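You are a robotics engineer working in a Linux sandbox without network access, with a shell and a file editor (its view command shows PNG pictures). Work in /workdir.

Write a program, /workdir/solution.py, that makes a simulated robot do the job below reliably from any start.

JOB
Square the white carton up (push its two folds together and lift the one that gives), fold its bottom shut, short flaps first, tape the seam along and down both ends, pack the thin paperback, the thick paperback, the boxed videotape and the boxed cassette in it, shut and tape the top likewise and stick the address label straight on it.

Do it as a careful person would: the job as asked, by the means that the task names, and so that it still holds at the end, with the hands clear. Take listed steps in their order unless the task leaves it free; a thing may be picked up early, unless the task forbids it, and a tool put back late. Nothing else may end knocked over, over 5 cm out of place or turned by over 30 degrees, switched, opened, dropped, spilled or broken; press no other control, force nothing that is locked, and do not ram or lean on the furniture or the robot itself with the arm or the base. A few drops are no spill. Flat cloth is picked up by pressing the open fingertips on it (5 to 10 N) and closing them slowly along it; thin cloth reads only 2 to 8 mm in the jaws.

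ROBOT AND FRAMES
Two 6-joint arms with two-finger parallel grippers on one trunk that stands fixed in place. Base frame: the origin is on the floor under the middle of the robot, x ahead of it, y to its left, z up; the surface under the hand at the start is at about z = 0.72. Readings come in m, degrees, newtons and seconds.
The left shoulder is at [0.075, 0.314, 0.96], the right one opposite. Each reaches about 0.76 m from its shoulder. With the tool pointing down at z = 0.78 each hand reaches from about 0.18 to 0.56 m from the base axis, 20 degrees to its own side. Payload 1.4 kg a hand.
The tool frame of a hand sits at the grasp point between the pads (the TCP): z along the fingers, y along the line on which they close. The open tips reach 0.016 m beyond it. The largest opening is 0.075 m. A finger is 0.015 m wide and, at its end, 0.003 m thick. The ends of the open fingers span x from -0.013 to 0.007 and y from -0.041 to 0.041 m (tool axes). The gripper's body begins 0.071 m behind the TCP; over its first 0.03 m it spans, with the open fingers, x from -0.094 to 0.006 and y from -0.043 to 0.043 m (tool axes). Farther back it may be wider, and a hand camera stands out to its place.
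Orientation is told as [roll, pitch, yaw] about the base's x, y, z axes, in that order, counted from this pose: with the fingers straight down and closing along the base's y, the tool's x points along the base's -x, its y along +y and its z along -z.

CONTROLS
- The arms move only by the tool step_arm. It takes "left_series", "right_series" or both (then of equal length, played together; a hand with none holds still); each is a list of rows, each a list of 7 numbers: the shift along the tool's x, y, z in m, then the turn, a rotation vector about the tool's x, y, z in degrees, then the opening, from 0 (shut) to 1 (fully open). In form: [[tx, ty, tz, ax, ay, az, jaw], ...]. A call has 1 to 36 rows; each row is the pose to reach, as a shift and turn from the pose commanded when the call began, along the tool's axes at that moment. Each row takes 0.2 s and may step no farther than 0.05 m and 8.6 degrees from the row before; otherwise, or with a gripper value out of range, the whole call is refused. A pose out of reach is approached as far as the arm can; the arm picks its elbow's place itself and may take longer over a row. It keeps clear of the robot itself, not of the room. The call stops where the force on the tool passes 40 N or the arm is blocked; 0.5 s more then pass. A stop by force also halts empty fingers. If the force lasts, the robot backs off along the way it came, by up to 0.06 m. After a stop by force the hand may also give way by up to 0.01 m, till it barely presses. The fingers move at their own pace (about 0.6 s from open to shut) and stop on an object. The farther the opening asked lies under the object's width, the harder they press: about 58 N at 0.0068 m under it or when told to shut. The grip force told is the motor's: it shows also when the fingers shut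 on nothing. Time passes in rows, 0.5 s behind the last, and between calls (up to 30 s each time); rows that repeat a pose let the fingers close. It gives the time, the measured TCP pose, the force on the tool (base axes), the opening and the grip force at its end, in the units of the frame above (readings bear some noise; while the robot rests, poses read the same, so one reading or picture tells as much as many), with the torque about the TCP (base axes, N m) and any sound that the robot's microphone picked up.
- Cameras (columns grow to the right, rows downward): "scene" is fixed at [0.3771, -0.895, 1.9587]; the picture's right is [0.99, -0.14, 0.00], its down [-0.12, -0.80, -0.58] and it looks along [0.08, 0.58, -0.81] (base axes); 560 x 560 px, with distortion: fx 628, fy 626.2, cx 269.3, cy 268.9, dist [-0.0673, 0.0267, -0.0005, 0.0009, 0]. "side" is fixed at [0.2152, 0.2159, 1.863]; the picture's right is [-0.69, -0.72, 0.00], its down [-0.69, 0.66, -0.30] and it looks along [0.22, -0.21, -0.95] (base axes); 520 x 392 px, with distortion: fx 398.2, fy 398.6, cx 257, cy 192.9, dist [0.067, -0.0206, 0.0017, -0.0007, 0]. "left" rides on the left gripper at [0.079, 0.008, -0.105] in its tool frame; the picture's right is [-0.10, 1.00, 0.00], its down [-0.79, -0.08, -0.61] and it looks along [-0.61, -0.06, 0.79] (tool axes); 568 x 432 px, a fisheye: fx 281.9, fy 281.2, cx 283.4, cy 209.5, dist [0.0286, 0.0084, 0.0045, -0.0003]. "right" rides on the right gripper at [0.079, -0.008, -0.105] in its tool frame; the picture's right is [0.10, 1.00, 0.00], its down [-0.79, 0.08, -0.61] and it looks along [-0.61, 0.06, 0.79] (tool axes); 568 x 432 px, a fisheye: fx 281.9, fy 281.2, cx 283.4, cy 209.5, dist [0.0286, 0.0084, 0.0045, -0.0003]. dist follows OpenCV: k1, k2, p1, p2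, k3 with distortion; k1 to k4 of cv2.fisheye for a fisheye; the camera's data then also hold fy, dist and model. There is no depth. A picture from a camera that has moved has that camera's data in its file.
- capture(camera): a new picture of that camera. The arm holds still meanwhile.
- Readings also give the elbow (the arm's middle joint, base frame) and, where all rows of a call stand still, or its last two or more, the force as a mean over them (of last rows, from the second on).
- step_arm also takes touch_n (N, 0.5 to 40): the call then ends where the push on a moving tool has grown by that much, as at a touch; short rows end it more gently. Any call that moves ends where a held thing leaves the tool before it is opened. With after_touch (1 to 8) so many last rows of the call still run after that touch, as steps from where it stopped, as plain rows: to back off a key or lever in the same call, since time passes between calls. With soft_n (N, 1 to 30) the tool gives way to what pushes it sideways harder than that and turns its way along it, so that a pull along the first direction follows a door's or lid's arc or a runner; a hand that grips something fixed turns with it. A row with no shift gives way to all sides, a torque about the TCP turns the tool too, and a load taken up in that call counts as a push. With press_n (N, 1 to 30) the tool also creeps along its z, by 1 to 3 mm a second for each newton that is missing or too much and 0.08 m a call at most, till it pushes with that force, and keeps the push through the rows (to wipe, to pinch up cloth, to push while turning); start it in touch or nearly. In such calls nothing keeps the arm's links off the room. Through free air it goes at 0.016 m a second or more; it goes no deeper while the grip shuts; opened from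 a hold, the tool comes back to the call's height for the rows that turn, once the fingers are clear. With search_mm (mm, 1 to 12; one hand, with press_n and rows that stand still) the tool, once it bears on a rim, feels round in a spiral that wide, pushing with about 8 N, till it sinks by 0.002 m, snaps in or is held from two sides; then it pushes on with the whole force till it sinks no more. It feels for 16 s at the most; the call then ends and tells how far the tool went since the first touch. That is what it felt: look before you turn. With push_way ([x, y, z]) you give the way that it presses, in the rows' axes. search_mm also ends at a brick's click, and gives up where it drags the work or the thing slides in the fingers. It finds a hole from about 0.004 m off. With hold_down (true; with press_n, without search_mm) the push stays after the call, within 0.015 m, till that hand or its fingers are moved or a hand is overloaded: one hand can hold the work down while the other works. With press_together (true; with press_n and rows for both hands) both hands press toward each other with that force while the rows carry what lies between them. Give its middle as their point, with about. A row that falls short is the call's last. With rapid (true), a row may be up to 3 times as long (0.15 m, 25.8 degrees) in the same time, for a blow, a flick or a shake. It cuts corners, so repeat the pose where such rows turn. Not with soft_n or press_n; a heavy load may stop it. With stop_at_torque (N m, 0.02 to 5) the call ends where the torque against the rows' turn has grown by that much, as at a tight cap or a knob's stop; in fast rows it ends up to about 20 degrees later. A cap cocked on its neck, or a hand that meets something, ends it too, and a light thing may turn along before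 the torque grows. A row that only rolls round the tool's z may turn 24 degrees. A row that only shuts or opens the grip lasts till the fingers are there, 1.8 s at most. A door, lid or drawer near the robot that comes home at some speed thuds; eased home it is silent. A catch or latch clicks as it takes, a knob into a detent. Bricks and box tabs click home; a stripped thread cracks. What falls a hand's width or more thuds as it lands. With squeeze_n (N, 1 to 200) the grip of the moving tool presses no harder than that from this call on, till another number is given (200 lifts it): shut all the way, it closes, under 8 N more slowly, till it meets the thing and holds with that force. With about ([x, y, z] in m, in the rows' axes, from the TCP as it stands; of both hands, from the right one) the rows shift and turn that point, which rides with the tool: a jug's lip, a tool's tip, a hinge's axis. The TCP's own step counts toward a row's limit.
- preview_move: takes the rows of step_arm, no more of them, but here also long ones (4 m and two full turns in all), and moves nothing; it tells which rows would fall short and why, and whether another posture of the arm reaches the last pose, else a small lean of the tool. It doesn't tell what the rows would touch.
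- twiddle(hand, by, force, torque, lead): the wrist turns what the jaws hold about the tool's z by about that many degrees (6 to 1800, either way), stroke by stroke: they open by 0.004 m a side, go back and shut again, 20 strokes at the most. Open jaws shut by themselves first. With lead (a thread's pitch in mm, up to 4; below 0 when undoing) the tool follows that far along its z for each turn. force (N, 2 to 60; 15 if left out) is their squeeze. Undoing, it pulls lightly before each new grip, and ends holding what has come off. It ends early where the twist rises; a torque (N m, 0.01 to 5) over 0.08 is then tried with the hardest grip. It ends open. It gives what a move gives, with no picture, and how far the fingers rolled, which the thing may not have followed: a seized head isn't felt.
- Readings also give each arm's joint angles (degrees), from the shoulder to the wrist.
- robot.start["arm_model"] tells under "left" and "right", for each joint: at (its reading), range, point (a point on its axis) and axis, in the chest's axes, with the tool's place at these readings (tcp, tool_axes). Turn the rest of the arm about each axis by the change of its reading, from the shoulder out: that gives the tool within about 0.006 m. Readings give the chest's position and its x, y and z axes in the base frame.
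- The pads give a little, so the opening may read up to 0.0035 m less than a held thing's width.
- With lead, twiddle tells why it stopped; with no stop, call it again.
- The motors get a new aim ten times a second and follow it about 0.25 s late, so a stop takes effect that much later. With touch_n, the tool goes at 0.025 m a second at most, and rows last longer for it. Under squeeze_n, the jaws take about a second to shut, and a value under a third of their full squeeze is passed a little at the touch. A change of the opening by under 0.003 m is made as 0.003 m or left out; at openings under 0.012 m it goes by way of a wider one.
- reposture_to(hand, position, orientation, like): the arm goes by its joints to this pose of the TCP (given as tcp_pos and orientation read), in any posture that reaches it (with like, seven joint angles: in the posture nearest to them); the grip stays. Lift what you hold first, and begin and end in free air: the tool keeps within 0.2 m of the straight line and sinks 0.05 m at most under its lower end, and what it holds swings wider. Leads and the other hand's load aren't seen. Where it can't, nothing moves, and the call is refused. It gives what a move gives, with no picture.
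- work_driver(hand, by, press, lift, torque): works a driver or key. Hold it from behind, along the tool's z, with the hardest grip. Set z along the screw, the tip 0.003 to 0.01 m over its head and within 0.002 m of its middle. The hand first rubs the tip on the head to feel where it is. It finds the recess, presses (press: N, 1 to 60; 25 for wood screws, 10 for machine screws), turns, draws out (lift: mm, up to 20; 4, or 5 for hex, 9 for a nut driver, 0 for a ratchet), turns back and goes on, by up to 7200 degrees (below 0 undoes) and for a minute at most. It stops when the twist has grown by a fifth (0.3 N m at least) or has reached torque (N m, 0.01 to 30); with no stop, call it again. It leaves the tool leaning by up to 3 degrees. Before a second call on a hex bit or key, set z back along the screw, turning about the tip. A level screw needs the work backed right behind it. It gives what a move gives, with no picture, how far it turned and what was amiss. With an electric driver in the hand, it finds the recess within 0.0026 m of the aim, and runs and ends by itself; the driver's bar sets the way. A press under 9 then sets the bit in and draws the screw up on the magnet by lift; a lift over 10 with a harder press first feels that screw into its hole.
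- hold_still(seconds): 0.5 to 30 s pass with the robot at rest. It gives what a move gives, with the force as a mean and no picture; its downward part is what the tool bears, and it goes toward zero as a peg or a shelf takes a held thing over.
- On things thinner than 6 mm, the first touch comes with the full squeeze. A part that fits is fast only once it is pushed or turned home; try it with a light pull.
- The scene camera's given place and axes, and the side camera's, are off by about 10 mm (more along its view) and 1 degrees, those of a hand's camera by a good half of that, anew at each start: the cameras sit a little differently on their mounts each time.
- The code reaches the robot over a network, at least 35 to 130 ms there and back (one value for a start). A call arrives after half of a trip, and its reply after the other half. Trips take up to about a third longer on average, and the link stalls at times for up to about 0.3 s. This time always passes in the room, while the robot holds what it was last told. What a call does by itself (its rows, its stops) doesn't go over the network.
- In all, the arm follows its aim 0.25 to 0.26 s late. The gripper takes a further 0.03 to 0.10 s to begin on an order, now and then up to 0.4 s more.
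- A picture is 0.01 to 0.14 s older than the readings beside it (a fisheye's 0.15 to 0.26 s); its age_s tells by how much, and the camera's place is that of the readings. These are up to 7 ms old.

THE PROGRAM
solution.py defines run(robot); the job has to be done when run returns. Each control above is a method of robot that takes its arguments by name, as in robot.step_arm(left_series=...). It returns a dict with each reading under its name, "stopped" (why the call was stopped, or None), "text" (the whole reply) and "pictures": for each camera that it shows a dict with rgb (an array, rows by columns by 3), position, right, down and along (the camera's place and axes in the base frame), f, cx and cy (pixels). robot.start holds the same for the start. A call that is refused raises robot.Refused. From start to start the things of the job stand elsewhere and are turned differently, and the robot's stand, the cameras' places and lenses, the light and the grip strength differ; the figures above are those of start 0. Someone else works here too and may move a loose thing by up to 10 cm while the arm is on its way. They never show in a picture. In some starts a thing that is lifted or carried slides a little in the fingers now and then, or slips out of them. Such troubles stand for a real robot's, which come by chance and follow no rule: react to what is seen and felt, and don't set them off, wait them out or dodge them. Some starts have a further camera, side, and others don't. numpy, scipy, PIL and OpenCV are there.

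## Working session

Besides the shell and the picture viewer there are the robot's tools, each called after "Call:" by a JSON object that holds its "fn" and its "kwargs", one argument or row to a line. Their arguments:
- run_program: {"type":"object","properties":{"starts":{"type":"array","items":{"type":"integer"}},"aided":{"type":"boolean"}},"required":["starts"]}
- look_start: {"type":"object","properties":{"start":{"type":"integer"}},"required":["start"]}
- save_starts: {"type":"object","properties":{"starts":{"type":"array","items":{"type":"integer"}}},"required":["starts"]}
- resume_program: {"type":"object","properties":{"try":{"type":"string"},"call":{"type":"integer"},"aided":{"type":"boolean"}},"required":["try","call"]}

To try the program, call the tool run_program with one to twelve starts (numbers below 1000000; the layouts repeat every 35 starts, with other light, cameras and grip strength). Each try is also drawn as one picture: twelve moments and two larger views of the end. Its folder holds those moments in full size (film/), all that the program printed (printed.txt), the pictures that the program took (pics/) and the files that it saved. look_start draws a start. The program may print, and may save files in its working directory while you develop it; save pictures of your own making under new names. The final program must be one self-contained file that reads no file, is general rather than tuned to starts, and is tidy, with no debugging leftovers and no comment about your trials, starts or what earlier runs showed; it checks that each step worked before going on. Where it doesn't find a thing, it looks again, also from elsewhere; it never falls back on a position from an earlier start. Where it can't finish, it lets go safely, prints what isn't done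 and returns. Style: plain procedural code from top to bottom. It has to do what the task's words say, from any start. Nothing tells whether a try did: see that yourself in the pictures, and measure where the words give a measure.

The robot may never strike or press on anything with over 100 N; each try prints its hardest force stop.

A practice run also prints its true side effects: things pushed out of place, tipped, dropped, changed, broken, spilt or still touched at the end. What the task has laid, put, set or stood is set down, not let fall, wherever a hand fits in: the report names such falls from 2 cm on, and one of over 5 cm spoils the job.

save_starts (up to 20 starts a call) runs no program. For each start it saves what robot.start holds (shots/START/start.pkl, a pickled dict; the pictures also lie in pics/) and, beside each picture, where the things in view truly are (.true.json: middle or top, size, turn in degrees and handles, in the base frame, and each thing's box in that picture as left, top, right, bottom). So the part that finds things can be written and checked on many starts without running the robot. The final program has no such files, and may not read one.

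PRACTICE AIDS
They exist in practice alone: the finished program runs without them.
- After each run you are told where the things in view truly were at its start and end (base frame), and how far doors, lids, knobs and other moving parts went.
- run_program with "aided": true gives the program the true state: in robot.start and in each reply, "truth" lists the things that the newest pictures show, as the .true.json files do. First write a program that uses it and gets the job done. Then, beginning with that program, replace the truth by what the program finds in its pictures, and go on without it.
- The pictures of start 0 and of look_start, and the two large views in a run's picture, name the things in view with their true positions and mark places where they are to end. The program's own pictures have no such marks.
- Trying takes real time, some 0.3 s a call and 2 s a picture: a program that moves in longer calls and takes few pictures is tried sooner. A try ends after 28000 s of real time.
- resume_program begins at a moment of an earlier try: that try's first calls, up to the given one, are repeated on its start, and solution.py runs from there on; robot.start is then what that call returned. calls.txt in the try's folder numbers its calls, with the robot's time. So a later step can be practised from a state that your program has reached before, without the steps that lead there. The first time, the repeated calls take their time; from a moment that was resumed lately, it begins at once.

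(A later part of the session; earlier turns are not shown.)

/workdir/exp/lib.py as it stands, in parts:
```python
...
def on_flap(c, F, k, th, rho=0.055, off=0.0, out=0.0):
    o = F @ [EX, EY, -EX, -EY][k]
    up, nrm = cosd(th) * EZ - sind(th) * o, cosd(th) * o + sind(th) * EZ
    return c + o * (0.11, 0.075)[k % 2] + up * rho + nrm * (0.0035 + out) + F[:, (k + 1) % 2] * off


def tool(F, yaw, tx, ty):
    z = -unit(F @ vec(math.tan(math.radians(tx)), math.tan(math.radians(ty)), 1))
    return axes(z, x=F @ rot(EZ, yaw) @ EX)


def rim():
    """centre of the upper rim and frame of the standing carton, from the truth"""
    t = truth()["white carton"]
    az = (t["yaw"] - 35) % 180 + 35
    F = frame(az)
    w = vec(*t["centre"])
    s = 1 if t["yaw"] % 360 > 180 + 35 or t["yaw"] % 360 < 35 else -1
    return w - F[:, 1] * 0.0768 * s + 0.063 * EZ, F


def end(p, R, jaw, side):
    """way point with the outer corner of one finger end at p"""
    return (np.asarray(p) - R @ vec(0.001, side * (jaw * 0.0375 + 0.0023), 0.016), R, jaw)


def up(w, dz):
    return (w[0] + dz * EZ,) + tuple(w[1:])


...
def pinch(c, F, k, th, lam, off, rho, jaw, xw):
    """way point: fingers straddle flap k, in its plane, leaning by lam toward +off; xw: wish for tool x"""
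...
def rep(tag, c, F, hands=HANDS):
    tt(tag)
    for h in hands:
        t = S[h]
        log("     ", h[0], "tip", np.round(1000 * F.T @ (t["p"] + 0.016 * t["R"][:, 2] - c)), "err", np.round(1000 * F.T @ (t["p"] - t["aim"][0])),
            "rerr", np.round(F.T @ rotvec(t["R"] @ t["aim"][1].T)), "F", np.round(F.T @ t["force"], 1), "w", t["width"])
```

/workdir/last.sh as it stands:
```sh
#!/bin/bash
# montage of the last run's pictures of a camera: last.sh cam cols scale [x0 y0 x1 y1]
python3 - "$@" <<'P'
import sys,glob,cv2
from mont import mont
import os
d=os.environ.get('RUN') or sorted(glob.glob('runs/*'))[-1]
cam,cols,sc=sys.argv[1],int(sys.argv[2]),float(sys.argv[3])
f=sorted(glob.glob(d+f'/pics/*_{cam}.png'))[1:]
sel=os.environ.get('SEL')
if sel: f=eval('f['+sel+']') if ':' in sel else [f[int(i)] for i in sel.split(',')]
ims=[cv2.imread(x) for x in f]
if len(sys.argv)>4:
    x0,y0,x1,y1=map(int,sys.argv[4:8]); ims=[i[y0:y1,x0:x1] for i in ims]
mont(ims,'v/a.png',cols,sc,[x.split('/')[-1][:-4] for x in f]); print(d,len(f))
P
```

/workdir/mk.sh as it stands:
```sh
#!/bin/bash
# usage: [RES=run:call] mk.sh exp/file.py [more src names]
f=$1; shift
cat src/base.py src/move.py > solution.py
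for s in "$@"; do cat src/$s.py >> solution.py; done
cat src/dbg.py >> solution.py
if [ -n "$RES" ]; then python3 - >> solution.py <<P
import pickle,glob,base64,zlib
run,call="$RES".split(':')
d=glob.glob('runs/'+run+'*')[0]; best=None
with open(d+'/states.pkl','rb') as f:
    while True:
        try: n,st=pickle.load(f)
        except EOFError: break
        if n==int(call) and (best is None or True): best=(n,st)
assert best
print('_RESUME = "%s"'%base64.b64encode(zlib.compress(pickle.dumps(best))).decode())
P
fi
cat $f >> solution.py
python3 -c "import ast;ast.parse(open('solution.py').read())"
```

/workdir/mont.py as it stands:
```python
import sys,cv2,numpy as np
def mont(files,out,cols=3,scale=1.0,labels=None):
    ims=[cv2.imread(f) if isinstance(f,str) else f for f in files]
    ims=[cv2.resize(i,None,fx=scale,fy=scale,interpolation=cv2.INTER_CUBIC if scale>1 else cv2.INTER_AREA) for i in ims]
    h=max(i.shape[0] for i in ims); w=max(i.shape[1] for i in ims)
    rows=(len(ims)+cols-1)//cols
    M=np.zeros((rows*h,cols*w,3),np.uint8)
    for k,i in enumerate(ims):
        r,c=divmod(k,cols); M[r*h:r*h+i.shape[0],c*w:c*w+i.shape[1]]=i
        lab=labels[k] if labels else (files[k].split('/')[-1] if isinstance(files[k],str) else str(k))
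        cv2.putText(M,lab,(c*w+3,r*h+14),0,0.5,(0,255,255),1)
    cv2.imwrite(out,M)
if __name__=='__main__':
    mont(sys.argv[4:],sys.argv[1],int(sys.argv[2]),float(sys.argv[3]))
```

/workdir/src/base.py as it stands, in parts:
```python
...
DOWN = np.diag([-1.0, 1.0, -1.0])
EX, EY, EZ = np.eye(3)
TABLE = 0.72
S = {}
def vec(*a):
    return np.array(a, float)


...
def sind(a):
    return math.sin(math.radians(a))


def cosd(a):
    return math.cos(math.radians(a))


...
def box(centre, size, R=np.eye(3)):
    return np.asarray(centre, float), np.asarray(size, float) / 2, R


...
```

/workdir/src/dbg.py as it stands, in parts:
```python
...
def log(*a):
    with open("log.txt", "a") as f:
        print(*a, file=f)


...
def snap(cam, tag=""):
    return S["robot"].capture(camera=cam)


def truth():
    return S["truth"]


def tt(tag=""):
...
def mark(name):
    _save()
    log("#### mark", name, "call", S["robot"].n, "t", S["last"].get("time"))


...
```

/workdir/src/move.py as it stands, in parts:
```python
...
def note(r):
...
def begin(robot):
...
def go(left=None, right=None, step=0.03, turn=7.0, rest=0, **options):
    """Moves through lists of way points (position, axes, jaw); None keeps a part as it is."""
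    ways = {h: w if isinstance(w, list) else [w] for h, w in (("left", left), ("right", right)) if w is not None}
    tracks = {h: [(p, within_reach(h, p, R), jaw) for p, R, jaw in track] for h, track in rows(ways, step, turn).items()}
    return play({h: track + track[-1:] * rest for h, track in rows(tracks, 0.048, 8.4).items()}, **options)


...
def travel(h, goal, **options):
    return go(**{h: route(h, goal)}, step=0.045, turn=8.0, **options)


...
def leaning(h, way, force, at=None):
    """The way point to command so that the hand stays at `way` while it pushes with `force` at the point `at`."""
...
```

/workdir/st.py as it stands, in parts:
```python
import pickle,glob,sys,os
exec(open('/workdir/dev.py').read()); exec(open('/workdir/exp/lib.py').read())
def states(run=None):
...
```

```bash
cd /workdir && cat >> src/move.py <<'E'


def settle(most=0.025, times=2, **ways):
    """Commands beyond way points by what the soft arms lack, till the fingertips are there."""
    for _ in range(times):
        moves = {}
        for h, (p, R, jaw) in ways.items():
            lack = p + R @ FINGER_END - S[h]["p"] - S[h]["R"] @ FINGER_END
            beyond = S[h]["aim"][0] + 0.9 * lack - p
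            if np.linalg.norm(lack) > 0.0025:
                moves[h] = (p + beyond * min(1.0, most / np.linalg.norm(beyond)), S[h]["aim"][1], jaw)
        if not moves:
            return
        go(**moves, step=0.012)
E
sed -i 's/^TABLE = 0.72/TABLE = 0.72\nFINGER_END = np.array([0, 0, 0.016])/' src/base.py
python3 - <<'E'
s=open('/workdir/exp/lib.py').read()
s=s.replace("    return w - F[:, 1] * 0.0768 * s + 0.063 * EZ, F","    a = truth()['white carton left wall']['now']\n    return w - (F[:, 1] * sind(a) + F[:, 0] * cosd(a)) * 0.0768 * s + 0.063 * EZ, F")
open('/workdir/exp/lib.py','w').write(s)
E
cat > lg.sh <<'E'
#!/bin/bash
cat $(ls -d runs/* | tail -1)/log.txt | sed -E "s/ ${X:-t}[bflr]=[-0-9.]+//g; s/ w[br]=[-0-9.]+//g; s/ tilt 90//; s/\. +/ /g; s/\.\]/]/g; s/  +/ /g" | cut -c1-${W:-160}
E
cat > exp/e11.py <<'E'


def run(robot):
    robot = begin(robot)
    def look():
        snap("side"); c, F = rim()
        S["room"]["carton"] = [box(c - 0.063 * EZ, (0.227, 0.157, 0.276), F)]
        return c + 0.003 * EZ, F, F[:, 0], F[:, 1]
    P = lambda k, th, rho=0.068, jaw=0: pinch(c, F, k, th, 27, -0.002, rho, jaw, 1)
    c, F, d, m = look()
    def L0(th, out=0.0, N=0):
        w = end(on_flap(c - 0.0035 * EZ, F, 0, th, np.interp(th, [30, 60, 100], [0.06, 0.056, 0.048]), 0.0, out), tool(F, 0, np.interp(th, [30, 95], [42, 55]), 0), 0, 0)
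        return leaning("left", w, -N * (cosd(th) * d + sind(th) * EZ))
    travel("left", L0(20, 0.025))
    go(left=[L0(th, N=N) for th, N in ((25, 0), (40, 2), (55, 3.5), (70, 4.5), (85, 5.5), (100, 6))], step=0.012); rep("L100", c, F)
    settle(0.035, left=L0(102)); rep("L102", c, F)
    if truth().get("white carton left bottom flap", {}).get("now", 90) < 85: return
    c, F, d, m = look()
    def T(th, lean, rho=0.056, jaw=0.6, off=0.0, N=0):
        R = P(2, lean)[1]
        return leaning("right", end(on_flap(c - 0.0035 * EZ, F, 2, th, rho, off, 0.0023), R, jaw, 1 if R[:, 1] @ (EZ - d) > 0 else -1), N * (cosd(th) * d - sind(th) * EZ))
    go(right=[T(26, 24, jaw=j) for j in (0.2, 0.4, 0.6)] + [T(th, lean, N=N) for th, lean, N in ((40, 24, 2), (55, 20, 3.5))], step=0.012); rep("R55", c, F, ["right"])
    go(right=[T(th, lean, off=off, N=5) for th, lean, off in ((70, 14, 0.005), (85, 7, 0.01), (100, 0, 0.015))], step=0.012, rest=10); rep("R98", c, F)
    c, F, d, m = look()
    RR = tool(F, 90, 0, 22)
    plug = lambda z, jaw=1, x=0.0: end(c + m * 0.018 + d * x + z * EZ, RR, jaw, 0)
    go(right=[plug(-0.004, 0.6, -0.03), plug(-0.004, 0.8, -0.018), plug(-0.004, 1, -0.006), plug(-0.004, 1, -0.004), plug(-0.024)], step=0.008)
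    rep("plug", c, F); snap("side"); mark("plug")
    Q = lambda k, th, jaw=0, off=0.094: pinch(c, F, k, th, 72, off, 0.056, jaw, 1)
    go(left=[L0(80), end(c + d * 0.1 + 0.04 * EZ, L0(100)[1], 0, 0), end(c + d * 0.16 + 0.05 * EZ, L0(100)[1], 0, 0), Q(3, 0, 0.5, 0.16), Q(3, 0, 0.5)]); tt("Lout")
    go(left=Q(3, 0), rest=2, squeeze_n=200)
    go(left=[Q(3, th) for th in (10, 20, 30, 40, 54)]); rep("far52", c, F); snap("side")
    tipR = lambda k, th, out=0.0, N=0: leaning("right", end(on_flap(c, F, k, th, 0.052, -0.02, out), RR, 0, 0), -N * EZ)
    go(right=[plug(0.0), (plug(0.03, 0.5)[0] + 0.006 * m, RR, 0.5), (plug(0.075, 0)[0] + 0.01 * m, RR, 0)]); tt("unplug")
    go(left=[Q(3, th) for th in (62, 72)]); rep("far68", c, F, ["left"])
    c, F, d, m = look()
    go(right=[tipR(3, 65, 0.03), tipR(3, 67, N=4)])
    go(left=[Q(3, 66, 0.15)] * 2 + [Q(3, 66, 0.15, 0.16)]); tt("handed")
    go(right=[tipR(3, 80, N=7), tipR(3, 95, N=9)], rest=5); rep("far95", c, F, ["right"])
    c, F, d, m = look()
    go(right=[tipR(3, 70), tipR(3, 45), up(tipR(3, 45), 0.06)], left=[Q(1, 0, 0.5, 0.17)]); tt("farfree")
    go(left=Q(1, 0, 0.5)); go(left=Q(1, 0), rest=2)
    go(left=[Q(1, th) for th in (10, 20, 30, 40, 50, 60, 72)]); rep("near68", c, F, ["left"])
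    c, F, d, m = look()
    go(right=[up(tipR(1, 67), 0.07), tipR(1, 67, N=4)])
    go(left=[Q(1, 66, 0.15)] * 2 + [Q(1, 66, 0.15, 0.16)]); tt("handed")
    go(right=[tipR(1, 80, N=7), tipR(1, 95, N=9)], rest=5); rep("near95", c, F, ["right"]); snap("side")
    go(right=[tipR(1, 70), tipR(1, 45), up(tipR(1, 45), 0.06)]); tt("free")
    travel("left", (vec(0.28, 0.3, 1.0), DOWN, 0)); travel("right", (vec(0.3, -0.28, 0.98), DOWN, 1))
    snap("side"); snap("scene"); tt("free"); mark("creased")
E
sed -n 55,60p runs/043_start9/calls.txt; cat exp/lib.py exp/e11.py > /tmp/x.py; RES=043:57 ./mk.sh /tmp/x.py
```

```text
55 81.6 s step_arm
56 86.1 s step_arm
57 87.9 s step_arm
58 90.5 s step_arm
59 92.5 s step_arm
60 94.3 s step_arm
```

Call:
{"fn": "resume_program", "kwargs": {
  "try": "043_start9",
  "call": 57,
  "aided": true
}}

```text
start 9: the program ran to its end; ended at 149 s after 35 calls; force stops 0; side effects: none; picture: runs/044_start9/film.png
truly, at the start (base frame, m): white carton middle [0.495, 0.045, 0.722], turned -90.0 degrees; thin paperback middle [0.639, 0.417, 0.782], turned -132.0 degrees; white carton inside top [0.437, 0.045, 0.798], turned -90.0 degrees; thick paperback middle [0.601, 0.375, 0.783], turned -132.0 degrees; boxed videotape middle [0.561, 0.331, 0.78], turned -132.0 degrees; boxed cassette middle [0.525, 0.292, 0.763], turned -132.0 degrees; address label middle [0.445, -0.448, 0.803], turned -90.0 degrees; white carton back bottom flap middle [0.393, -0.105, 0.731], turned to 0.0 degrees (shut 90.0, open 0.0); white carton front bottom flap middle [0.393, 0.045, 0.722], turned to 0.0 degrees (shut 90.0, open 0.0); white carton left bottom flap middle [0.397, 0.08, 0.728], turned to 0.0 degrees (shut 90.0,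 open 0.0); white carton back wall middle [0.494, -0.105, 0.731], turned to 178.0 degrees (shut 90.0, open 0.0); white carton left wall middle [0.495, 0.08, 0.728], turned to 2.0 degrees (shut 90.0, open 0.0); white carton back top flap middle [0.596, -0.105, 0.731], turned to 0.0 degrees (shut 90.0, open 0.0); white carton front top flap middle [0.596, 0.045, 0.722], turned to 0.0 degrees (shut 90.0, open 0.0); white carton left top flap middle [0.592, 0.08, 0.728], turned to 0.0 degrees (shut 90.0, open 0.0); blue tape gun middle [0.508, -0.306, 0.757], turned 2.0 degrees
truly, at the end (base frame, m): white carton middle [0.324, -0.228, 0.906], turned -31.0 degrees; thin paperback middle [0.639, 0.417, 0.782], turned -132.0 degrees; white carton inside top [0.371, -0.149, 0.93], turned -31.0 degrees; thick paperback middle [0.601, 0.375, 0.783], turned -132.0 degrees; boxed videotape middle [0.561, 0.331, 0.78], turned -132.0 degrees; boxed cassette middle [0.525, 0.292, 0.763], turned -132.0 degrees; address label middle [0.445, -0.448, 0.803], turned -90.0 degrees; white carton front bottom flap middle [0.343, -0.195, 1.0], turned to 0.2 degrees (shut 90.0, open 0.0); white carton front top flap middle [0.307, -0.257, 0.811], turned to 7.7 degrees (shut 90.0, open 0.0); white carton left bottom flap middle [0.31, -0.104, 0.949], turned to 61.8 degrees (shut 90.0, open 0.0); white carton right bottom flap middle [0.445, -0.183, 0.948], turned to 62.3 degrees (shut 90.0, open 0.0); white carton left wall middle [0.266, -0.111, 0.877], turned to 88.1 degrees (shut 90.0, open 0.0); white carton right wall middle [0.458, -0.226, 0.877], turned to 88.1 degrees (shut 90.0, open 0.0); white carton back wall middle [0.401, -0.109, 0.848], turned to 91.9 degrees (shut 90.0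, open 0.0); white carton back bottom flap middle [0.421, -0.075, 0.942], turned to -0.7 degrees (shut 90.0, open 0.0); white carton left top flap middle [0.246, -0.142, 0.787], turned to -2.4 degrees (shut 90.0, open 0.0)
truly, parts that move: white carton back bottom flap turns from 90 (shut) to 0 (open) degrees: 0 at the start, -4 to 12.9 on the way, -0.7 at the end; white carton front bottom flap turns from 90 (shut) to 0 (open) degrees: 0 at the start, -1.5 to 0.3 on the way, 0.2 at the end; white carton left bottom flap turns from 90 (shut) to 0 (open) degrees: 0 at the start, 0 to 113.4 on the way, 61.8 at the end; white carton back wall turns from 90 (shut) to 0 (open) degrees: 178 at the start, 89.2 to 178 on the way, 91.9 at the end; white carton left wall turns from 90 (shut) to 0 (open) degrees: 2 at the start, 2 to 90.8 on the way, 88.1 at the end; white carton back top flap turns from 90 (shut) to 0 (open) degrees: 0 at the start, -1.4 to 2.3 on the way, -0.8 at the end; white carton front top flap turns from 90 (shut) to 0 (open) degrees: 0 at the start, -0.1 to 20.5 on the way, 7.7 at the end; white carton left top flap turns from 90 (shut) to 0 (open) degrees: 0 at the start, -17.1 to 0 on the way, -2.4 at the end
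```

```bash
cd /workdir && ./lg.sh
```

```text
 T L100 t=93.8: C[0.41, -0.041, 0.859] yaw -49.0; bb=-4 bf=-1.4 bl=113.4 br=25.1 wl=87.4
 l tip [ 66 1 -14] err [-12 -2 12] rerr [-1 3 -1] F [-1.2 1.2 5.5] w 0.0
 r tip [-92 22 44] err [-6 -2 -3] rerr [1 1 0] F [-2.4 -4.8 2.1] w 0.0026
 T L102 t=94.5: C[0.41, -0.041, 0.859] yaw -49.0; bb=-4 bf=-1.4 bl=108.8 br=25.1 wl=87.3
 l tip [ 63 0 -11] err [-11 -2 11] rerr [-1 3 -1] F [2.5 2.4 2.2] w 0.0
 r tip [-92 22 44] err [-6 -2 -3] rerr [1 1 0] F [-1.6 -5.6 1.2] w 0.0026
 T R55 t=96.8: C[0.408, -0.04, 0.859] yaw -49.0; bb=-4 bf=-1.4 bl=108.6 br=51 wl=87.3
 r tip [-48 -4 22] err [-12 -5 3] rerr [-0 3 -1] F [-1.8 -4.1 4.7] w 0.0452
 T R98 t=100.4: C[0.402, -0.045, 0.859] yaw -51.0; bb=-4 bf=-1.4 bl=108.4 br=96.6 wl=90.8
 l tip [ 66 4 -12] err [-10 -2 10] rerr [-1 3 -0] F [0.1 0.4 2.1] w 0.0
 r tip [-34 11 -15] err [ -2 -10 -1] rerr [-1 1 0] F [ 0.8 -0.9 1.4] w 0.0449
 T plug t=103.0: C[0.381, -0.03, 0.859] yaw -54.0; bb=-4 bf=-1.4 bl=106.3 br=105.1 wl=89.4
 l tip [ 65 -2 -14] err [-8 -2 8] rerr [-1 2 -1] F [-0.2 0.2 2.9] w 0.0
 r tip [ -6 11 -21] err [-6 -6 2] rerr [-0 1 0] F [-2.2 1.3 5.1] w 0.0749
#### mark plug call 67 t 103.0
 T Lout t=106.3: C[0.381, -0.03, 0.859] yaw -54.0; bb=-4 bf=-1.4 bl=62.4 br=106.1 wl=89.4
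 T far52 t=110.2: C[0.378, -0.059, 0.855] yaw -46.0 tilt 88; bb=11.6 bf=-1.4 bl=62.9 br=106 wl=87.1
 l tip [ 73 -32 48] err [-6 3 17] rerr [10 8 1] F [11.2 -8 14.7] w 0.0205
 r tip [ -9 23 -25] err [-8 5 -1] rerr [2 2 2] F [-5.9 6.7 7.9] w 0.0742
 T unplug t=113.1: C[0.381, -0.064, 0.854] yaw -45.0 tilt 87; bb=11.9 bf=-1.4 bl=63.8 br=105.9 wl=87.1
 T far68 t=114.5: C[0.4, -0.071, 0.852] yaw -36.0 tilt 83; bb=12.2 bf=-1.4 bl=64.2 br=105.9 wl=87.1
 l tip [ 69 -16 59] err [-10 11 40] rerr [ 8 14 -3] F [ 6.4 3.2 18.5] w 0.0257
 T handed t=118.2: C[0.376, -0.053, 0.855] yaw -15.0 tilt 85; bb=12.5 bf=-1.4 bl=65.4 br=105.8 wl=87.2
 T far95 t=120.2: C[0.377, -0.051, 0.854] yaw -14.0 tilt 86; bb=12.8 bf=-1.4 bl=66 br=105.8 wl=87.2
 r tip [-15 -12 -13] err [ 2 1 -1] rerr [ 1 -1 -1] F [1.6 1.3 4.9] w 0.0
 T farfree t=123.5: C[0.412, -0.068, 0.858] yaw 34.0; bb=1.1 bf=0.3 bl=62.3 br=63 wl=87.6
 T near68 t=129.4: C[0.377, -0.163, 0.986] yaw -13.0 tilt 151; bb=-3.8 bf=0.2 bl=61.9 br=62.4 wl=87.4
 l tip [82 23 -7] err [ 3 -5 -21] rerr [-5 -3 1] F [0.5 0.8 1.7] w 0.0026
 T handed t=135.0: C[0.324, -0.228, 0.906] yaw -31.0 tilt 112; bb=-0.7 bf=0.2 bl=61.8 br=62.3 wl=88.1
 T near95 t=137.0: C[0.324, -0.228, 0.906] yaw -31.0 tilt 112; bb=-0.7 bf=0.2 bl=61.8 br=62.3 wl=88.1
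 r tip [-17 29 -11] err [-2 1 -3] rerr [ 1 -1 -0] F [-1.9 -1.2 2.6] w 0.0
 T free t=138.9: C[0.324, -0.228, 0.906] yaw -31.0 tilt 112; bb=-0.7 bf=0.2 bl=61.8 br=62.3 wl=88.1
 T free t=149.2: C[0.324, -0.228, 0.906] yaw -31.0 tilt 112; bb=-0.7 bf=0.2 bl=61.8 br=62.3 wl=88.1
#### mark creased call 92 t 149.2
```

```bash
cd /workdir && python3 - <<'E'
s=open('exp/e11.py').read()
a=s.index('    settle(0.035, left=L0(102))'); b=s.index('    c, F, d, m = look()\n    def T(')
s=s[:a]+'''    bear = lambda N: leaning("left", end(on_flap(c - 0.0035 * EZ, F, 0, 106, 0.044), tool(F, 0, 74, 0), 0, 0), -N * EZ, c + 0.105 * d)
    go(left=[bear(6), up(bear(13), -0.004)], step=0.012); rep("bear", c, F, ["left"])
'''+s[b:]
s=s.replace('((70, 14, 0.005), (85, 7, 0.01), (100, 0, 0.015))], step=0.012, rest=10)','((70, 14, 0.005), (85, 7, 0.01), (100, 0, 0.012), (120, 0, 0.012))], step=0.012, rest=15)')
s=s.replace('go(right=[plug(-0.004, 0.6, -0.03), plug(-0.004, 0.8, -0.018), plug(-0.004, 1, -0.006), plug(-0.004, 1, -0.004), plug(-0.024)], step=0.008)',
 '''go(right=[plug(-0.006, 0.6, -0.035), plug(-0.006, 0.8, -0.018), plug(-0.006, 1, -0.003)], step=0.008); rep("slid", c, F)
    c, F, d, m = look()
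    settle(right=plug(-0.006, 1, 0))
    go(right=up(S["right"]["aim"], -0.018))''')
s=s.replace('Q(3, 0, 0.5)]); tt("Lout")','Q(3, 0, 0.5)]); tt("Lout")\n    if truth()["white carton left bottom flap"]["now"] < 85: return')
s=s.replace('rep("far52", c, F); snap("side")','rep("far52", c, F); snap("side")\n    if truth()["white carton back bottom flap"]["now"] < 35: return')
s=s.replace('go(left=[L0(80), end(','go(left=[up(bear(0), 0.02), end(')
open('exp/e11.py','w').write(s)
E
cat exp/lib.py exp/e11.py > /tmp/x.py; RES=043:57 ./mk.sh /tmp/x.py
```

```text
(no output)
```

Call:
{"fn": "resume_program", "kwargs": {
  "try": "043_start9",
  "call": 57,
  "aided": true
}}

```text
start 9: the program ran to its end; ended at 147 s after 38 calls; force stops 0; side effects: none; picture: runs/045_start9/film.png
truly, at the start (base frame, m): white carton middle [0.495, 0.045, 0.722], turned -90.0 degrees; thin paperback middle [0.639, 0.417, 0.782], turned -132.0 degrees; white carton inside top [0.437, 0.045, 0.798], turned -90.0 degrees; thick paperback middle [0.601, 0.375, 0.783], turned -132.0 degrees; boxed videotape middle [0.561, 0.331, 0.78], turned -132.0 degrees; boxed cassette middle [0.525, 0.292, 0.763], turned -132.0 degrees; address label middle [0.445, -0.448, 0.803], turned -90.0 degrees; white carton back bottom flap middle [0.393, -0.105, 0.731], turned to 0.0 degrees (shut 90.0, open 0.0); white carton front bottom flap middle [0.393, 0.045, 0.722], turned to 0.0 degrees (shut 90.0, open 0.0); white carton left bottom flap middle [0.397, 0.08, 0.728], turned to 0.0 degrees (shut 90.0, open 0.0); white carton back wall middle [0.494, -0.105, 0.731], turned to 178.0 degrees (shut 90.0, open 0.0); white carton left wall middle [0.495, 0.08, 0.728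], turned to 2.0 degrees (shut 90.0, open 0.0); white carton back top flap middle [0.596, -0.105, 0.731], turned to 0.0 degrees (shut 90.0, open 0.0); white carton front top flap middle [0.596, 0.045, 0.722], turned to 0.0 degrees (shut 90.0, open 0.0); white carton left top flap middle [0.592, 0.08, 0.728], turned to 0.0 degrees (shut 90.0, open 0.0); blue tape gun middle [0.508, -0.306, 0.757], turned 2.0 degrees
truly, at the end (base frame, m): white carton middle [0.305, 0.086, 0.859], turned -84.0 degrees; thin paperback middle [0.639, 0.417, 0.782], turned -132.0 degrees; white carton inside top [0.381, 0.094, 0.916], turned -84.0 degrees; thick paperback middle [0.601, 0.375, 0.783], turned -132.0 degrees; boxed videotape middle [0.561, 0.331, 0.78], turned -132.0 degrees; boxed cassette middle [0.525, 0.292, 0.763], turned -132.0 degrees; address label middle [0.445, -0.448, 0.803], turned -90.0 degrees; white carton left bottom flap middle [0.375, 0.17, 0.919], turned to 88.4 degrees (shut 90.0, open 0.0); white carton left wall middle [0.37, 0.208, 0.859], turned to 92.3 degrees (shut 90.0, open 0.0); white carton front bottom flap middle [0.305, 0.086, 0.96], turned to 0.5 degrees (shut 90.0, open 0.0); white carton back bottom flap middle [0.433, 0.105, 0.952], turned to 38.8 degrees (shut 90.0, open 0.0); white carton left top flap middle [0.37, 0.208, 0.762], turned to 0.4 degrees (shut 90.0, open 0.0); white carton back wall middle [0.457, 0.107, 0.859], turned to 87.7 degrees (shut 90.0, open 0.0); white carton right wall middle [0.392, -0.015, 0.859], turned to 92.3 degrees (shut 90.0, open 0.0); white carton right bottom flap middle [0.386, 0.023, 0.923], turned to 82.9 degrees (shut 90.0, open 0.0); white carton front top flap middle [0.305, 0.086, 0.758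], turned to 1.2 degrees (shut 90.0, open 0.0)
truly, parts that move: white carton back bottom flap turns from 90 (shut) to 0 (open) degrees: 0 at the start, -4 to 75.9 on the way, 38.8 at the end; white carton front bottom flap turns from 90 (shut) to 0 (open) degrees: 0 at the start, -2 to 0.7 on the way, 0.5 at the end; white carton left bottom flap turns from 90 (shut) to 0 (open) degrees: 0 at the start, 0 to 114.1 on the way, 88.4 at the end; white carton back wall turns from 90 (shut) to 0 (open) degrees: 178 at the start, 87.4 to 178 on the way, 87.7 at the end; white carton left wall turns from 90 (shut) to 0 (open) degrees: 2 at the start, 2 to 92.6 on the way, 92.3 at the end; white carton back top flap turns from 90 (shut) to 0 (open) degrees: 0 at the start, -0.1 to 1.1 on the way, 0.3 at the end; white carton front top flap turns from 90 (shut) to 0 (open) degrees: 0 at the start, -0.2 to 1.8 on the way, 1.2 at the end; white carton left top flap turns from 90 (shut) to 0 (open) degrees: 0 at the start, 0 to 0.4 on the way, 0.4 at the end
```

```bash
cd /workdir && ./lg.sh | tail -n +4
```

```text
 T bear t=95.5: C[0.41, -0.041, 0.859] yaw -49.0; bb=-4 bf=-1.4 bl=104.6 br=25 wl=87.4
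 l tip [ 65 1 -11] err [-24 -5 43] rerr [-4 11 -1] F [ 2.8 2.3 14.7] w 0.0
 T R55 t=97.8: C[0.41, -0.041, 0.859] yaw -49.0; bb=-4 bf=-1.4 bl=104.5 br=50.1 wl=87.4
 r tip [-48 -3 23] err [-13 -5 4] rerr [-0 3 -1] F [-2.4 -3.1 5.3] w 0.0452
 T R98 t=102.8: C[0.408, -0.043, 0.859] yaw -50.0; bb=-4 bf=-1.4 bl=104.5 br=110 wl=88.8
 l tip [ 67 5 -11] err [-24 -6 44] rerr [-4 11 -1] F [ 0.9 1.3 14.1] w 0.0
 r tip [-40 6 -29] err [ 2 -11 3] rerr [-2 -1 0] F [ 1.9 -0.3 4 ] w 0.0446
 T slid t=105.2: C[0.408, -0.043, 0.859] yaw -50.0; bb=-4 bf=-1.4 bl=104.4 br=91.9 wl=88.9
 l tip [ 67 3 -11] err [-24 -6 44] rerr [-4 11 -1] F [ 2.6 1.2 13.1] w 0.0
 r tip [-7 10 -8] err [-4 -7 -3] rerr [-0 1 0] F [-1.8 -6.8 3.3] w 0.0749
 T plug t=106.9: C[0.408, -0.043, 0.859] yaw -50.0; bb=-4 bf=-1.4 bl=106.2 br=78.4 wl=88.9
 l tip [ 66 3 -11] err [-24 -6 44] rerr [-4 11 -1] F [ 0.1 0.1 13.5] w 0.0
 r tip [ 5 23 -24] err [ 1 -1 -3] rerr [ 1 -0 0] F [ 0.1 -7 4 ] w 0.0746
#### mark plug call 70 t 106.9
 T Lout t=110.5: C[0.407, -0.042, 0.859] yaw -50.0; bb=-4 bf=-1.4 bl=105.9 br=78.1 wl=88.9
 T far52 t=114.5: C[0.406, -0.056, 0.859] yaw -51.0; bb=49.2 bf=-2 bl=106.9 br=84.4 wl=92.6
 l tip [ 78 -33 31] err [-1 2 0] rerr [ 4 1 -0] F [ 1 -1.9 6.5] w 0.003
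 r tip [ 3 23 -25] err [-1 0 -3] rerr [ 1 -0 -0] F [-0.5 -3.2 3.4] w 0.0749
 T unplug t=116.4: C[0.409, -0.054, 0.859] yaw -51.0; bb=51.2 bf=-1.5 bl=100.6 br=85 wl=92.5
 T far68 t=117.9: C[0.41, -0.055, 0.859] yaw -51.0; bb=70 bf=-1.5 bl=89.2 br=87.5 wl=92.4
 l tip [ 77 -27 16] err [-2 1 -0] rerr [ 2 1 -0] F [-0.1 -0.6 5.3] w 0.0026
 T handed t=121.1: C[0.345, -0.029, 0.868] yaw -60.0 tilt 89; bb=53.8 bf=-1.4 bl=88.8 br=85.5 wl=92.4
 T far95 t=123.1: C[0.326, -0.016, 0.859] yaw -66.0; bb=56.3 bf=-1.4 bl=88.8 br=85.8 wl=92.4
 r tip [-20 -24 -6] err [-0 -9 6] rerr [-2 -0 -1] F [-0 2.3 9.9] w 0.0
 T farfree t=126.4: C[0.29, -0.014, 0.859] yaw -63.0; bb=34.6 bf=-1.4 bl=88.3 br=81.8 wl=92.3
 T near68 t=132.3: C[0.329, 0.008, 0.876] yaw -66.0 tilt 98; bb=75.9 bf=-1.3 bl=89.3 br=88.2 wl=92.4
 l tip [80 32 18] err [2 3 2] rerr [-2 1 -2] F [ 2.3 -0 7.4] w 0.0
 T handed t=136.2: C[0.303, 0.087, 0.86] yaw -85.0; bb=41.7 bf=0.5 bl=88.5 br=83.4 wl=92.4
 T near95 t=138.2: C[0.304, 0.087, 0.859] yaw -85.0; bb=39.2 bf=0.5 bl=88.4 br=83 wl=92.3
 r tip [-21 31 -11] err [ 2 -1 -1] rerr [ 1 -0 -0] F [ 0.7 -0.5 2.7] w 0.0
 T free t=139.8: C[0.304, 0.087, 0.859] yaw -85.0; bb=39 bf=0.5 bl=88.4 br=82.9 wl=92.3
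 T free t=147.3: C[0.305, 0.086, 0.859] yaw -84.0; bb=38.8 bf=0.5 bl=88.4 br=82.9 wl=92.3
#### mark creased call 95 t 147.3
```

```bash
cd /workdir && cat > exp/e12.py <<'E'


def run(robot):
    robot = begin(robot)
    def look():
        snap("side"); c, F = rim()
        S["room"]["carton"] = [box(c - 0.063 * EZ, (0.227, 0.157, 0.276), F)]
        return c + 0.003 * EZ, F, F[:, 0], F[:, 1]
    c, F, d, m = look()
    RR = tool(F, 90, 0, 22)
    plug = lambda z, jaw=1, x=0.0: end(c + m * 0.018 + d * x + z * EZ, RR, jaw, 0)
    Q = lambda k, th, jaw=0, off=0.094: pinch(c, F, k, th, 72, off, 0.056, jaw, 1)
    go(left=Q(3, 0, 0.5)); go(left=Q(3, 0), rest=2, squeeze_n=200)
    go(left=[Q(3, th) for th in (10, 20, 30, 40, 54)]); tt("far52")
    go(right=[plug(0.0), (plug(0.03, 0.5)[0] + 0.006 * m, RR, 0.5), (plug(0.085, 0)[0] + 0.0 * m, RR, 0)])
    go(left=[Q(3, th) for th in (62, 74)], rest=10); rep("far74", c, F, ["left"])
    go(left=[Q(3, th) for th in (60, 50, 38)]); go(left=Q(3, 38, 0.4)); go(left=Q(3, 38, 0.4, 0.17)); tt("farfree")
    c, F, d, m = look()
    go(left=[Q(1, 0, 0.5, 0.17), Q(1, 0, 0.5)]); go(left=Q(1, 0), rest=2); tt("near")
    c2, F2, d2, m2 = look()
    tipR = lambda k, th, out=0.0, N=0: leaning("right", end(on_flap(c2, F2, k, th, 0.054, 0.0, out), RR, 0, 0), N * (cosd(th) * m2 - sind(th) * EZ))
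    go(right=[tipR(3, 35, 0.03)] + [tipR(3, th, N=N) for th, N in ((38, 0), (50, 2.5), (62, 4.5), (76, 6.5), (90, 8))], step=0.012); rep("far90", c2, F2)
    go(left=[Q(1, th) for th in (10, 20, 30, 40, 50, 60, 72)], rest=10); rep("near72", c, F, ["left"])
    go(left=[Q(1, th) for th in (60, 50, 38)]); go(left=Q(1, 38, 0.4)); go(left=Q(1, 38, 0.4, 0.17)); tt("nearfree")
    c, F, d, m = look()
    RL = tool(F, 0, 60, 0); s = 1 if RL[:, 1] @ m > 0 else -1
    both = lambda th, out=0.0, N=0, jaw=0.75: leaning("left", end(on_flap(c, F, 1, th, 0.049, 0.075, out), RL, jaw, s), -N * (cosd(th) * m + sind(th) * EZ))
    go(left=[up((both(35, 0.03)[0] + 0.07 * d, RL, 0.75), 0.02), both(35, 0.03)])
    go(left=[both(th, N=N) for th, N in ((38, 0), (50, 2.5), (62, 4.5), (76, 6.5), (90, 9), (90, 16))], step=0.012); rep("both", c, F)
    go(right=[up(tipR(3, 90), 0.05)]); travel("right", (vec(0.3, -0.28, 0.98), DOWN, 1))
    snap("side"); snap("scene"); rep("held", c, F, ["left"]); mark("held")
E
sed -n 71,74p runs/045_start9/calls.txt; cat exp/lib.py exp/e12.py > /tmp/x.py; RES=045:72 ./mk.sh /tmp/x.py
```

```text
71 110.5 s step_arm
72 111.9 s step_arm
73 114.5 s step_arm
74 114.5 s capture
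```

Call:
{"fn": "resume_program", "kwargs": {
  "try": "045_start9",
  "call": 72,
  "aided": true
}}

```text
start 9: the program ran to its end; ended at 156 s after 25 calls; force stops 0; side effects: post carton left bottom is still touched; post carton front bottom is still touched; post carton back bottom is still touched; picture: runs/046_start9/film.png
truly, at the start (base frame, m): white carton middle [0.495, 0.045, 0.722], turned -90.0 degrees; thin paperback middle [0.639, 0.417, 0.782], turned -132.0 degrees; white carton inside top [0.437, 0.045, 0.798], turned -90.0 degrees; thick paperback middle [0.601, 0.375, 0.783], turned -132.0 degrees; boxed videotape middle [0.561, 0.331, 0.78], turned -132.0 degrees; boxed cassette middle [0.525, 0.292, 0.763], turned -132.0 degrees; address label middle [0.445, -0.448, 0.803], turned -90.0 degrees; white carton back bottom flap middle [0.393, -0.105, 0.731], turned to 0.0 degrees (shut 90.0, open 0.0); white carton front bottom flap middle [0.393, 0.045, 0.722], turned to 0.0 degrees (shut 90.0, open 0.0); white carton left bottom flap middle [0.397, 0.08, 0.728], turned to 0.0 degrees (shut 90.0, open 0.0); white carton back wall middle [0.494, -0.105, 0.731], turned to 178.0 degrees (shut 90.0, open 0.0); white carton left wall middle [0.495, 0.08, 0.728], turned to 2.0 degrees (shut 90.0, open 0.0); white carton back top flap middle [0.596, -0.105, 0.731], turned to 0.0 degrees (shut 90.0, open 0.0); white carton front top flap middle [0.596, 0.045, 0.722], turned to 0.0 degrees (shut 90.0, open 0.0); white carton left top flap middle [0.592, 0.08, 0.728], turned to 0.0 degrees (shut 90.0, open 0.0); blue tape gun middle [0.508, -0.306, 0.757], turned 2.0 degrees
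truly, at the end (base frame, m): white carton middle [0.347, -0.042, 0.859], turned -74.0 degrees; thin paperback middle [0.639, 0.417, 0.782], turned -132.0 degrees; white carton inside top [0.421, -0.02, 0.916], turned -74.0 degrees; thick paperback middle [0.601, 0.375, 0.783], turned -132.0 degrees; boxed videotape middle [0.561, 0.331, 0.78], turned -132.0 degrees; boxed cassette middle [0.525, 0.292, 0.763], turned -132.0 degrees; address label middle [0.445, -0.448, 0.803], turned -90.0 degrees; white carton left bottom flap middle [0.401, 0.051, 0.918], turned to 90.2 degrees (shut 90.0, open 0.0); white carton left wall middle [0.39, 0.087, 0.859], turned to 90.1 degrees (shut 90.0, open 0.0); white carton front bottom flap middle [0.384, -0.031, 0.922], turned to 90.3 degrees (shut 90.0, open 0.0); white carton back bottom flap middle [0.476, -0.004, 0.955], turned to 31.5 degrees (shut 90.0, open 0.0); white carton back wall middle [0.495, 0.002, 0.859], turned to 89.9 degrees (shut 90.0, open 0.0); white carton right bottom flap middle [0.441, -0.091, 0.918], turned to 90.0 degrees (shut 90.0, open 0.0); white carton left top flap middle [0.39, 0.087, 0.761], turned to -0.0 degrees (shut 90.0, open 0.0); white carton front top flap middle [0.347, -0.042, 0.758], turned to -1.2 degrees (shut 90.0, open 0.0); white carton right wall middle [0.452, -0.127, 0.859], turned to 90.1 degrees (shut 90.0, open 0.0)
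truly, parts that move: white carton back bottom flap turns from 90 (shut) to 0 (open) degrees: 0 at the start, -4 to 71.9 on the way, 31.5 at the end; white carton front bottom flap turns from 90 (shut) to 0 (open) degrees: 0 at the start, -1.7 to 90.3 on the way, 90.3 at the end; white carton left bottom flap turns from 90 (shut) to 0 (open) degrees: 0 at the start, 0 to 114.1 on the way, 90.2 at the end; white carton back wall turns from 90 (shut) to 0 (open) degrees: 178 at the start, 87.4 to 178 on the way, 89.9 at the end; white carton left wall turns from 90 (shut) to 0 (open) degrees: 2 at the start, 2 to 92.6 on the way, 90.1 at the end; white carton back top flap turns from 90 (shut) to 0 (open) degrees: 0 at the start, -2.9 to 2.2 on the way, 2.2 at the end; white carton front top flap turns from 90 (shut) to 0 (open) degrees: 0 at the start, -1.2 to 2 on the way, -1.2 at the end; white carton left top flap turns from 90 (shut) to 0 (open) degrees: 0 at the start, 0 to 0 on the way, -0 at the end
```

```bash
cd /workdir && ./lg.sh; ./last.sh side 5 1.0 130 60 380 300
```

```text
 T far52 t=116.9: C[0.406, -0.055, 0.859] yaw -51.0; bb=50.3 bf=-1.7 bl=106.7 br=84.7 wl=92.6
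 T far74 t=123.2: C[0.409, -0.055, 0.859] yaw -51.0; bb=71.9 bf=-1.5 bl=89.2 br=87.7 wl=92.4
 l tip [ 78 -26 15] err [-1 2 1] rerr [ 2 1 -0] F [-0.4 0 4.2] w 0.0026
 T farfree t=127.3: C[0.421, -0.047, 0.859] yaw -49.0; bb=36 bf=-1.4 bl=88.3 br=82.2 wl=92.3
 T near t=131.2: C[0.422, -0.046, 0.859] yaw -49.0; bb=35.7 bf=-0.1 bl=88.3 br=82.2 wl=92.3
 T far90 t=135.9: C[0.41, -0.057, 0.859] yaw -52.0; bb=38.6 bf=1.5 bl=88.4 br=82.7 wl=92.4
 l tip [80 87 46] err [ 1 8 -5] rerr [ 2 -1 -2] F [ 3.5 2.1 -0.5] w 0.0026
 r tip [ -2 -49 13] err [ -2 -33 18] rerr [-8 0 -1] F [ 0.6 3.2 14.2] w 0.0007
 T near72 t=141.2: C[0.403, -0.053, 0.861] yaw -53.0 tilt 91; bb=49.9 bf=71.4 bl=89 br=88.1 wl=88.5
 l tip [87 43 13] err [ 7 13 -2] rerr [-0 0 -5] F [-0.7 5.3 1.6] w 0.0026
 T nearfree t=145.2: C[0.343, -0.042, 0.859] yaw -74.0; bb=36.7 bf=36.7 bl=85.6 br=85.6 wl=89.9
 T both t=151.1: C[0.347, -0.042, 0.859] yaw -74.0; bb=32 bf=90.3 bl=90.3 br=90 wl=90.1
 l tip [75 7 1] err [-24 -2 31] rerr [-2 9 -4] F [-1.1 2.7 16.9] w 0.0564
 r tip [ 21 -92 -5] err [ 4 -12 1] rerr [-2 -1 -1] F [ 0.4 -0.7 3.1] w 0.0007
 T held t=155.9: C[0.347, -0.042, 0.859] yaw -74.0; bb=31.5 bf=90.3 bl=90.2 br=90 wl=90.1
 l tip [75 7 1] err [-24 -2 31] rerr [-2 9 -4] F [ 0.6 0.9 16.1] w 0.0564
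#### mark held call 97 t 155.9
runs/046_start9 4
```

```bash
cd /workdir && cat > exp/e12.py <<'E'


def run(robot):
    robot = begin(robot)
    def look():
        snap("side"); c, F = rim()
        S["room"]["carton"] = [box(c - 0.063 * EZ, (0.227, 0.157, 0.276), F)]
        return c + 0.003 * EZ, F, F[:, 0], F[:, 1]
    c, F, d, m = look()
    RR = tool(F, 90, 0, 22)
    plug = lambda z, jaw=1, x=0.0: end(c + m * 0.018 + d * x + z * EZ, RR, jaw, 0)
    Q = lambda k, th, jaw=0, off=0.096: pinch(c, F, k, th, 70, off, 0.06, jaw, 1)
    go(left=Q(3, 0, 0.5)); go(left=Q(3, 0), rest=2, squeeze_n=200)
    go(left=[Q(3, th) for th in (10, 20, 30, 40, 54)]); tt("far52")
    go(right=[plug(0.0), (plug(0.03, 0.5)[0] + 0.006 * m, RR, 0.5), (plug(0.1, 0)[0] + 0.03 * m, RR, 0)])
    travel("right", (vec(0.3, -0.28, 0.98), DOWN, 1))
    for k in (3, 1):
        if k == 1:
            c, F, d, m = look()
            go(left=[Q(1, 0, 0.5, 0.17), Q(1, 0, 0.5)]); go(left=Q(1, 0), rest=2); tt("near")
            go(left=[Q(1, th) for th in (10, 20, 30, 40, 50)])
        go(left=[Q(k, th) for th in (62, 72, 82)]); rep("roll", c, F, ["left"]); log(np.round(S["left"]["q"]))
        note(robot.hold_still(seconds=15))
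        go(left=[Q(k, th) for th in (70, 58, 47)]); go(left=Q(k, 47, 0.4)); go(left=Q(k, 47, 0.4, 0.17)); tt("free")
    c, F, d, m = look(); mark("creased")
    RL = tool(F, 0, 60, 0)
    def both(th, dz=0.0, N=0):
        jaw = min(1, (0.0768 - 0.053 * sind(th)) / 0.04)
        return leaning("left", end(c + 0.075 * d + (0.053 * cosd(th) + 0.003 + dz) * EZ, RL, jaw, 0), -N * EZ)
    go(left=[(both(44, 0.035)[0] + 0.07 * d, RL, 1), both(44, 0.03)])
    go(left=[both(th, N=N) for th, N in ((44, 0), (55, 4), (66, 9), (78, 14), (90, 18))], step=0.012); rep("both", c, F, ["left"])
    snap("side"); snap("scene"); mark("held")
E
cat exp/lib.py exp/e12.py > /tmp/x.py; RES=045:72 ./mk.sh /tmp/x.py
```

```text
(no output)
```

Call:
{"fn": "resume_program", "kwargs": {
  "try": "045_start9",
  "call": 72,
  "aided": true
}}

```text
start 9: the program ran to its end; ended at 179 s after 25 calls; force stops 0; side effects: post carton back bottom is still touched; post carton front bottom is still touched; picture: runs/047_start9/film.png
truly, at the start (base frame, m): white carton middle [0.495, 0.045, 0.722], turned -90.0 degrees; thin paperback middle [0.639, 0.417, 0.782], turned -132.0 degrees; white carton inside top [0.437, 0.045, 0.798], turned -90.0 degrees; thick paperback middle [0.601, 0.375, 0.783], turned -132.0 degrees; boxed videotape middle [0.561, 0.331, 0.78], turned -132.0 degrees; boxed cassette middle [0.525, 0.292, 0.763], turned -132.0 degrees; address label middle [0.445, -0.448, 0.803], turned -90.0 degrees; white carton back bottom flap middle [0.393, -0.105, 0.731], turned to 0.0 degrees (shut 90.0, open 0.0); white carton front bottom flap middle [0.393, 0.045, 0.722], turned to 0.0 degrees (shut 90.0, open 0.0); white carton left bottom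 flap middle [0.397, 0.08, 0.728], turned to 0.0 degrees (shut 90.0, open 0.0); white carton back wall middle [0.494, -0.105, 0.731], turned to 178.0 degrees (shut 90.0, open 0.0); white carton left wall middle [0.495, 0.08, 0.728], turned to 2.0 degrees (shut 90.0, open 0.0); white carton back top flap middle [0.596, -0.105, 0.731], turned to 0.0 degrees (shut 90.0, open 0.0); white carton front top flap middle [0.596, 0.045, 0.722], turned to 0.0 degrees (shut 90.0, open 0.0); white carton left top flap middle [0.592, 0.08, 0.728], turned to 0.0 degrees (shut 90.0, open 0.0); blue tape gun middle [0.508, -0.306, 0.757], turned 2.0 degrees
truly, at the end (base frame, m): white carton middle [0.424, -0.049, 0.859], turned -48.0 degrees; thin paperback middle [0.639, 0.417, 0.782], turned -132.0 degrees; white carton inside top [0.481, 0.002, 0.916], turned -48.0 degrees; thick paperback middle [0.601, 0.375, 0.783], turned -132.0 degrees; boxed videotape middle [0.561, 0.331, 0.78], turned -132.0 degrees; boxed cassette middle [0.525, 0.292, 0.763], turned -132.0 degrees; address label middle [0.445, -0.448, 0.803], turned -90.0 degrees; white carton left bottom flap middle [0.432, 0.057, 0.918], turned to 90.0 degrees (shut 90.0, open 0.0); white carton left wall middle [0.407, 0.086, 0.859], turned to 89.8 degrees (shut 90.0, open 0.0); white carton back bottom flap middle [0.51, 0.028, 0.922], turned to 90.3 degrees (shut 90.0, open 0.0); white carton front bottom flap middle [0.453, -0.023, 0.922], turned to 90.3 degrees (shut 90.0, open 0.0); white carton back wall middle [0.539, 0.054, 0.859], turned to 90.2 degrees (shut 90.0, open 0.0); white carton right bottom flap middle [0.531, -0.052, 0.918], turned to 90.0 degrees (shut 90.0, open 0.0); white carton left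 top flap middle [0.407, 0.086, 0.761], turned to -0.0 degrees (shut 90.0, open 0.0); white carton back top flap middle [0.538, 0.053, 0.758], turned to 0.8 degrees (shut 90.0, open 0.0); white carton right wall middle [0.556, -0.081, 0.859], turned to 89.8 degrees (shut 90.0, open 0.0)
truly, parts that move: white carton back bottom flap turns from 90 (shut) to 0 (open) degrees: 0 at the start, -3.6 to 90.3 on the way, 90.3 at the end; white carton front bottom flap turns from 90 (shut) to 0 (open) degrees: 0 at the start, -1.7 to 90.3 on the way, 90.3 at the end; white carton left bottom flap turns from 90 (shut) to 0 (open) degrees: 0 at the start, 0 to 106.7 on the way, 90 at the end; white carton back wall turns from 90 (shut) to 0 (open) degrees: 178 at the start, 87.4 to 178 on the way, 90.2 at the end; white carton left wall turns from 90 (shut) to 0 (open) degrees: 2 at the start, 2 to 92.6 on the way, 89.8 at the end; white carton back top flap turns from 90 (shut) to 0 (open) degrees: 0 at the start, -0.5 to 1.2 on the way, 0.8 at the end; white carton front top flap turns from 90 (shut) to 0 (open) degrees: 0 at the start, 0 to 1.4 on the way, 1.1 at the end; white carton left top flap turns from 90 (shut) to 0 (open) degrees: 0 at the start, 0 to 0 on the way, -0 at the end
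```

```bash
cd /workdir && ./lg.sh
```

```text
 T far52 t=117.2: C[0.407, -0.055, 0.859] yaw -51.0; bb=50.8 bf=-1.7 bl=106.7 br=84.8 wl=92.6
 T roll t=125.0: C[0.41, -0.054, 0.859] yaw -51.0 tilt 89; bb=77 bf=-1.5 bl=89.4 br=88.3 wl=92.4
 l tip [ 78 -20 12] err [-3 2 5] rerr [ 3 3 -1] F [ 0.2 -0.4 3.3] w 0.0026
[ 40 20 157 -84 99 -78]
 T free t=144.5: C[0.423, -0.043, 0.859] yaw -49.0; bb=43.5 bf=-1.4 bl=88.5 br=83.9 wl=92.3
 T near t=148.7: C[0.424, -0.043, 0.859] yaw -49.0; bb=43.2 bf=-0.1 bl=88.5 br=83.9 wl=92.3
 T roll t=153.1: C[0.438, -0.041, 0.86] yaw -47.0; bb=38 bf=80.2 bl=88.9 br=89.2 wl=90.6
 l tip [80 21 6] err [-1 -2 -1] rerr [-2 1 0] F [-0.5 -0.1 3.9] w 0.0026
[ 10 31 140 -75 32 76]
 T free t=172.6: C[0.425, -0.049, 0.859] yaw -48.0; bb=38 bf=45.3 bl=86.4 br=86.6 wl=90
#### mark creased call 93 t 172.6
 T both t=178.4: C[0.424, -0.049, 0.859] yaw -48.0; bb=90.3 bf=90.3 bl=90 br=90 wl=89.8
 l tip [75 1 1] err [-43 -10 47] rerr [-4 14 -1] F [-0 -0.8 17 ] w 0.0439
#### mark held call 97 t 178.4
```

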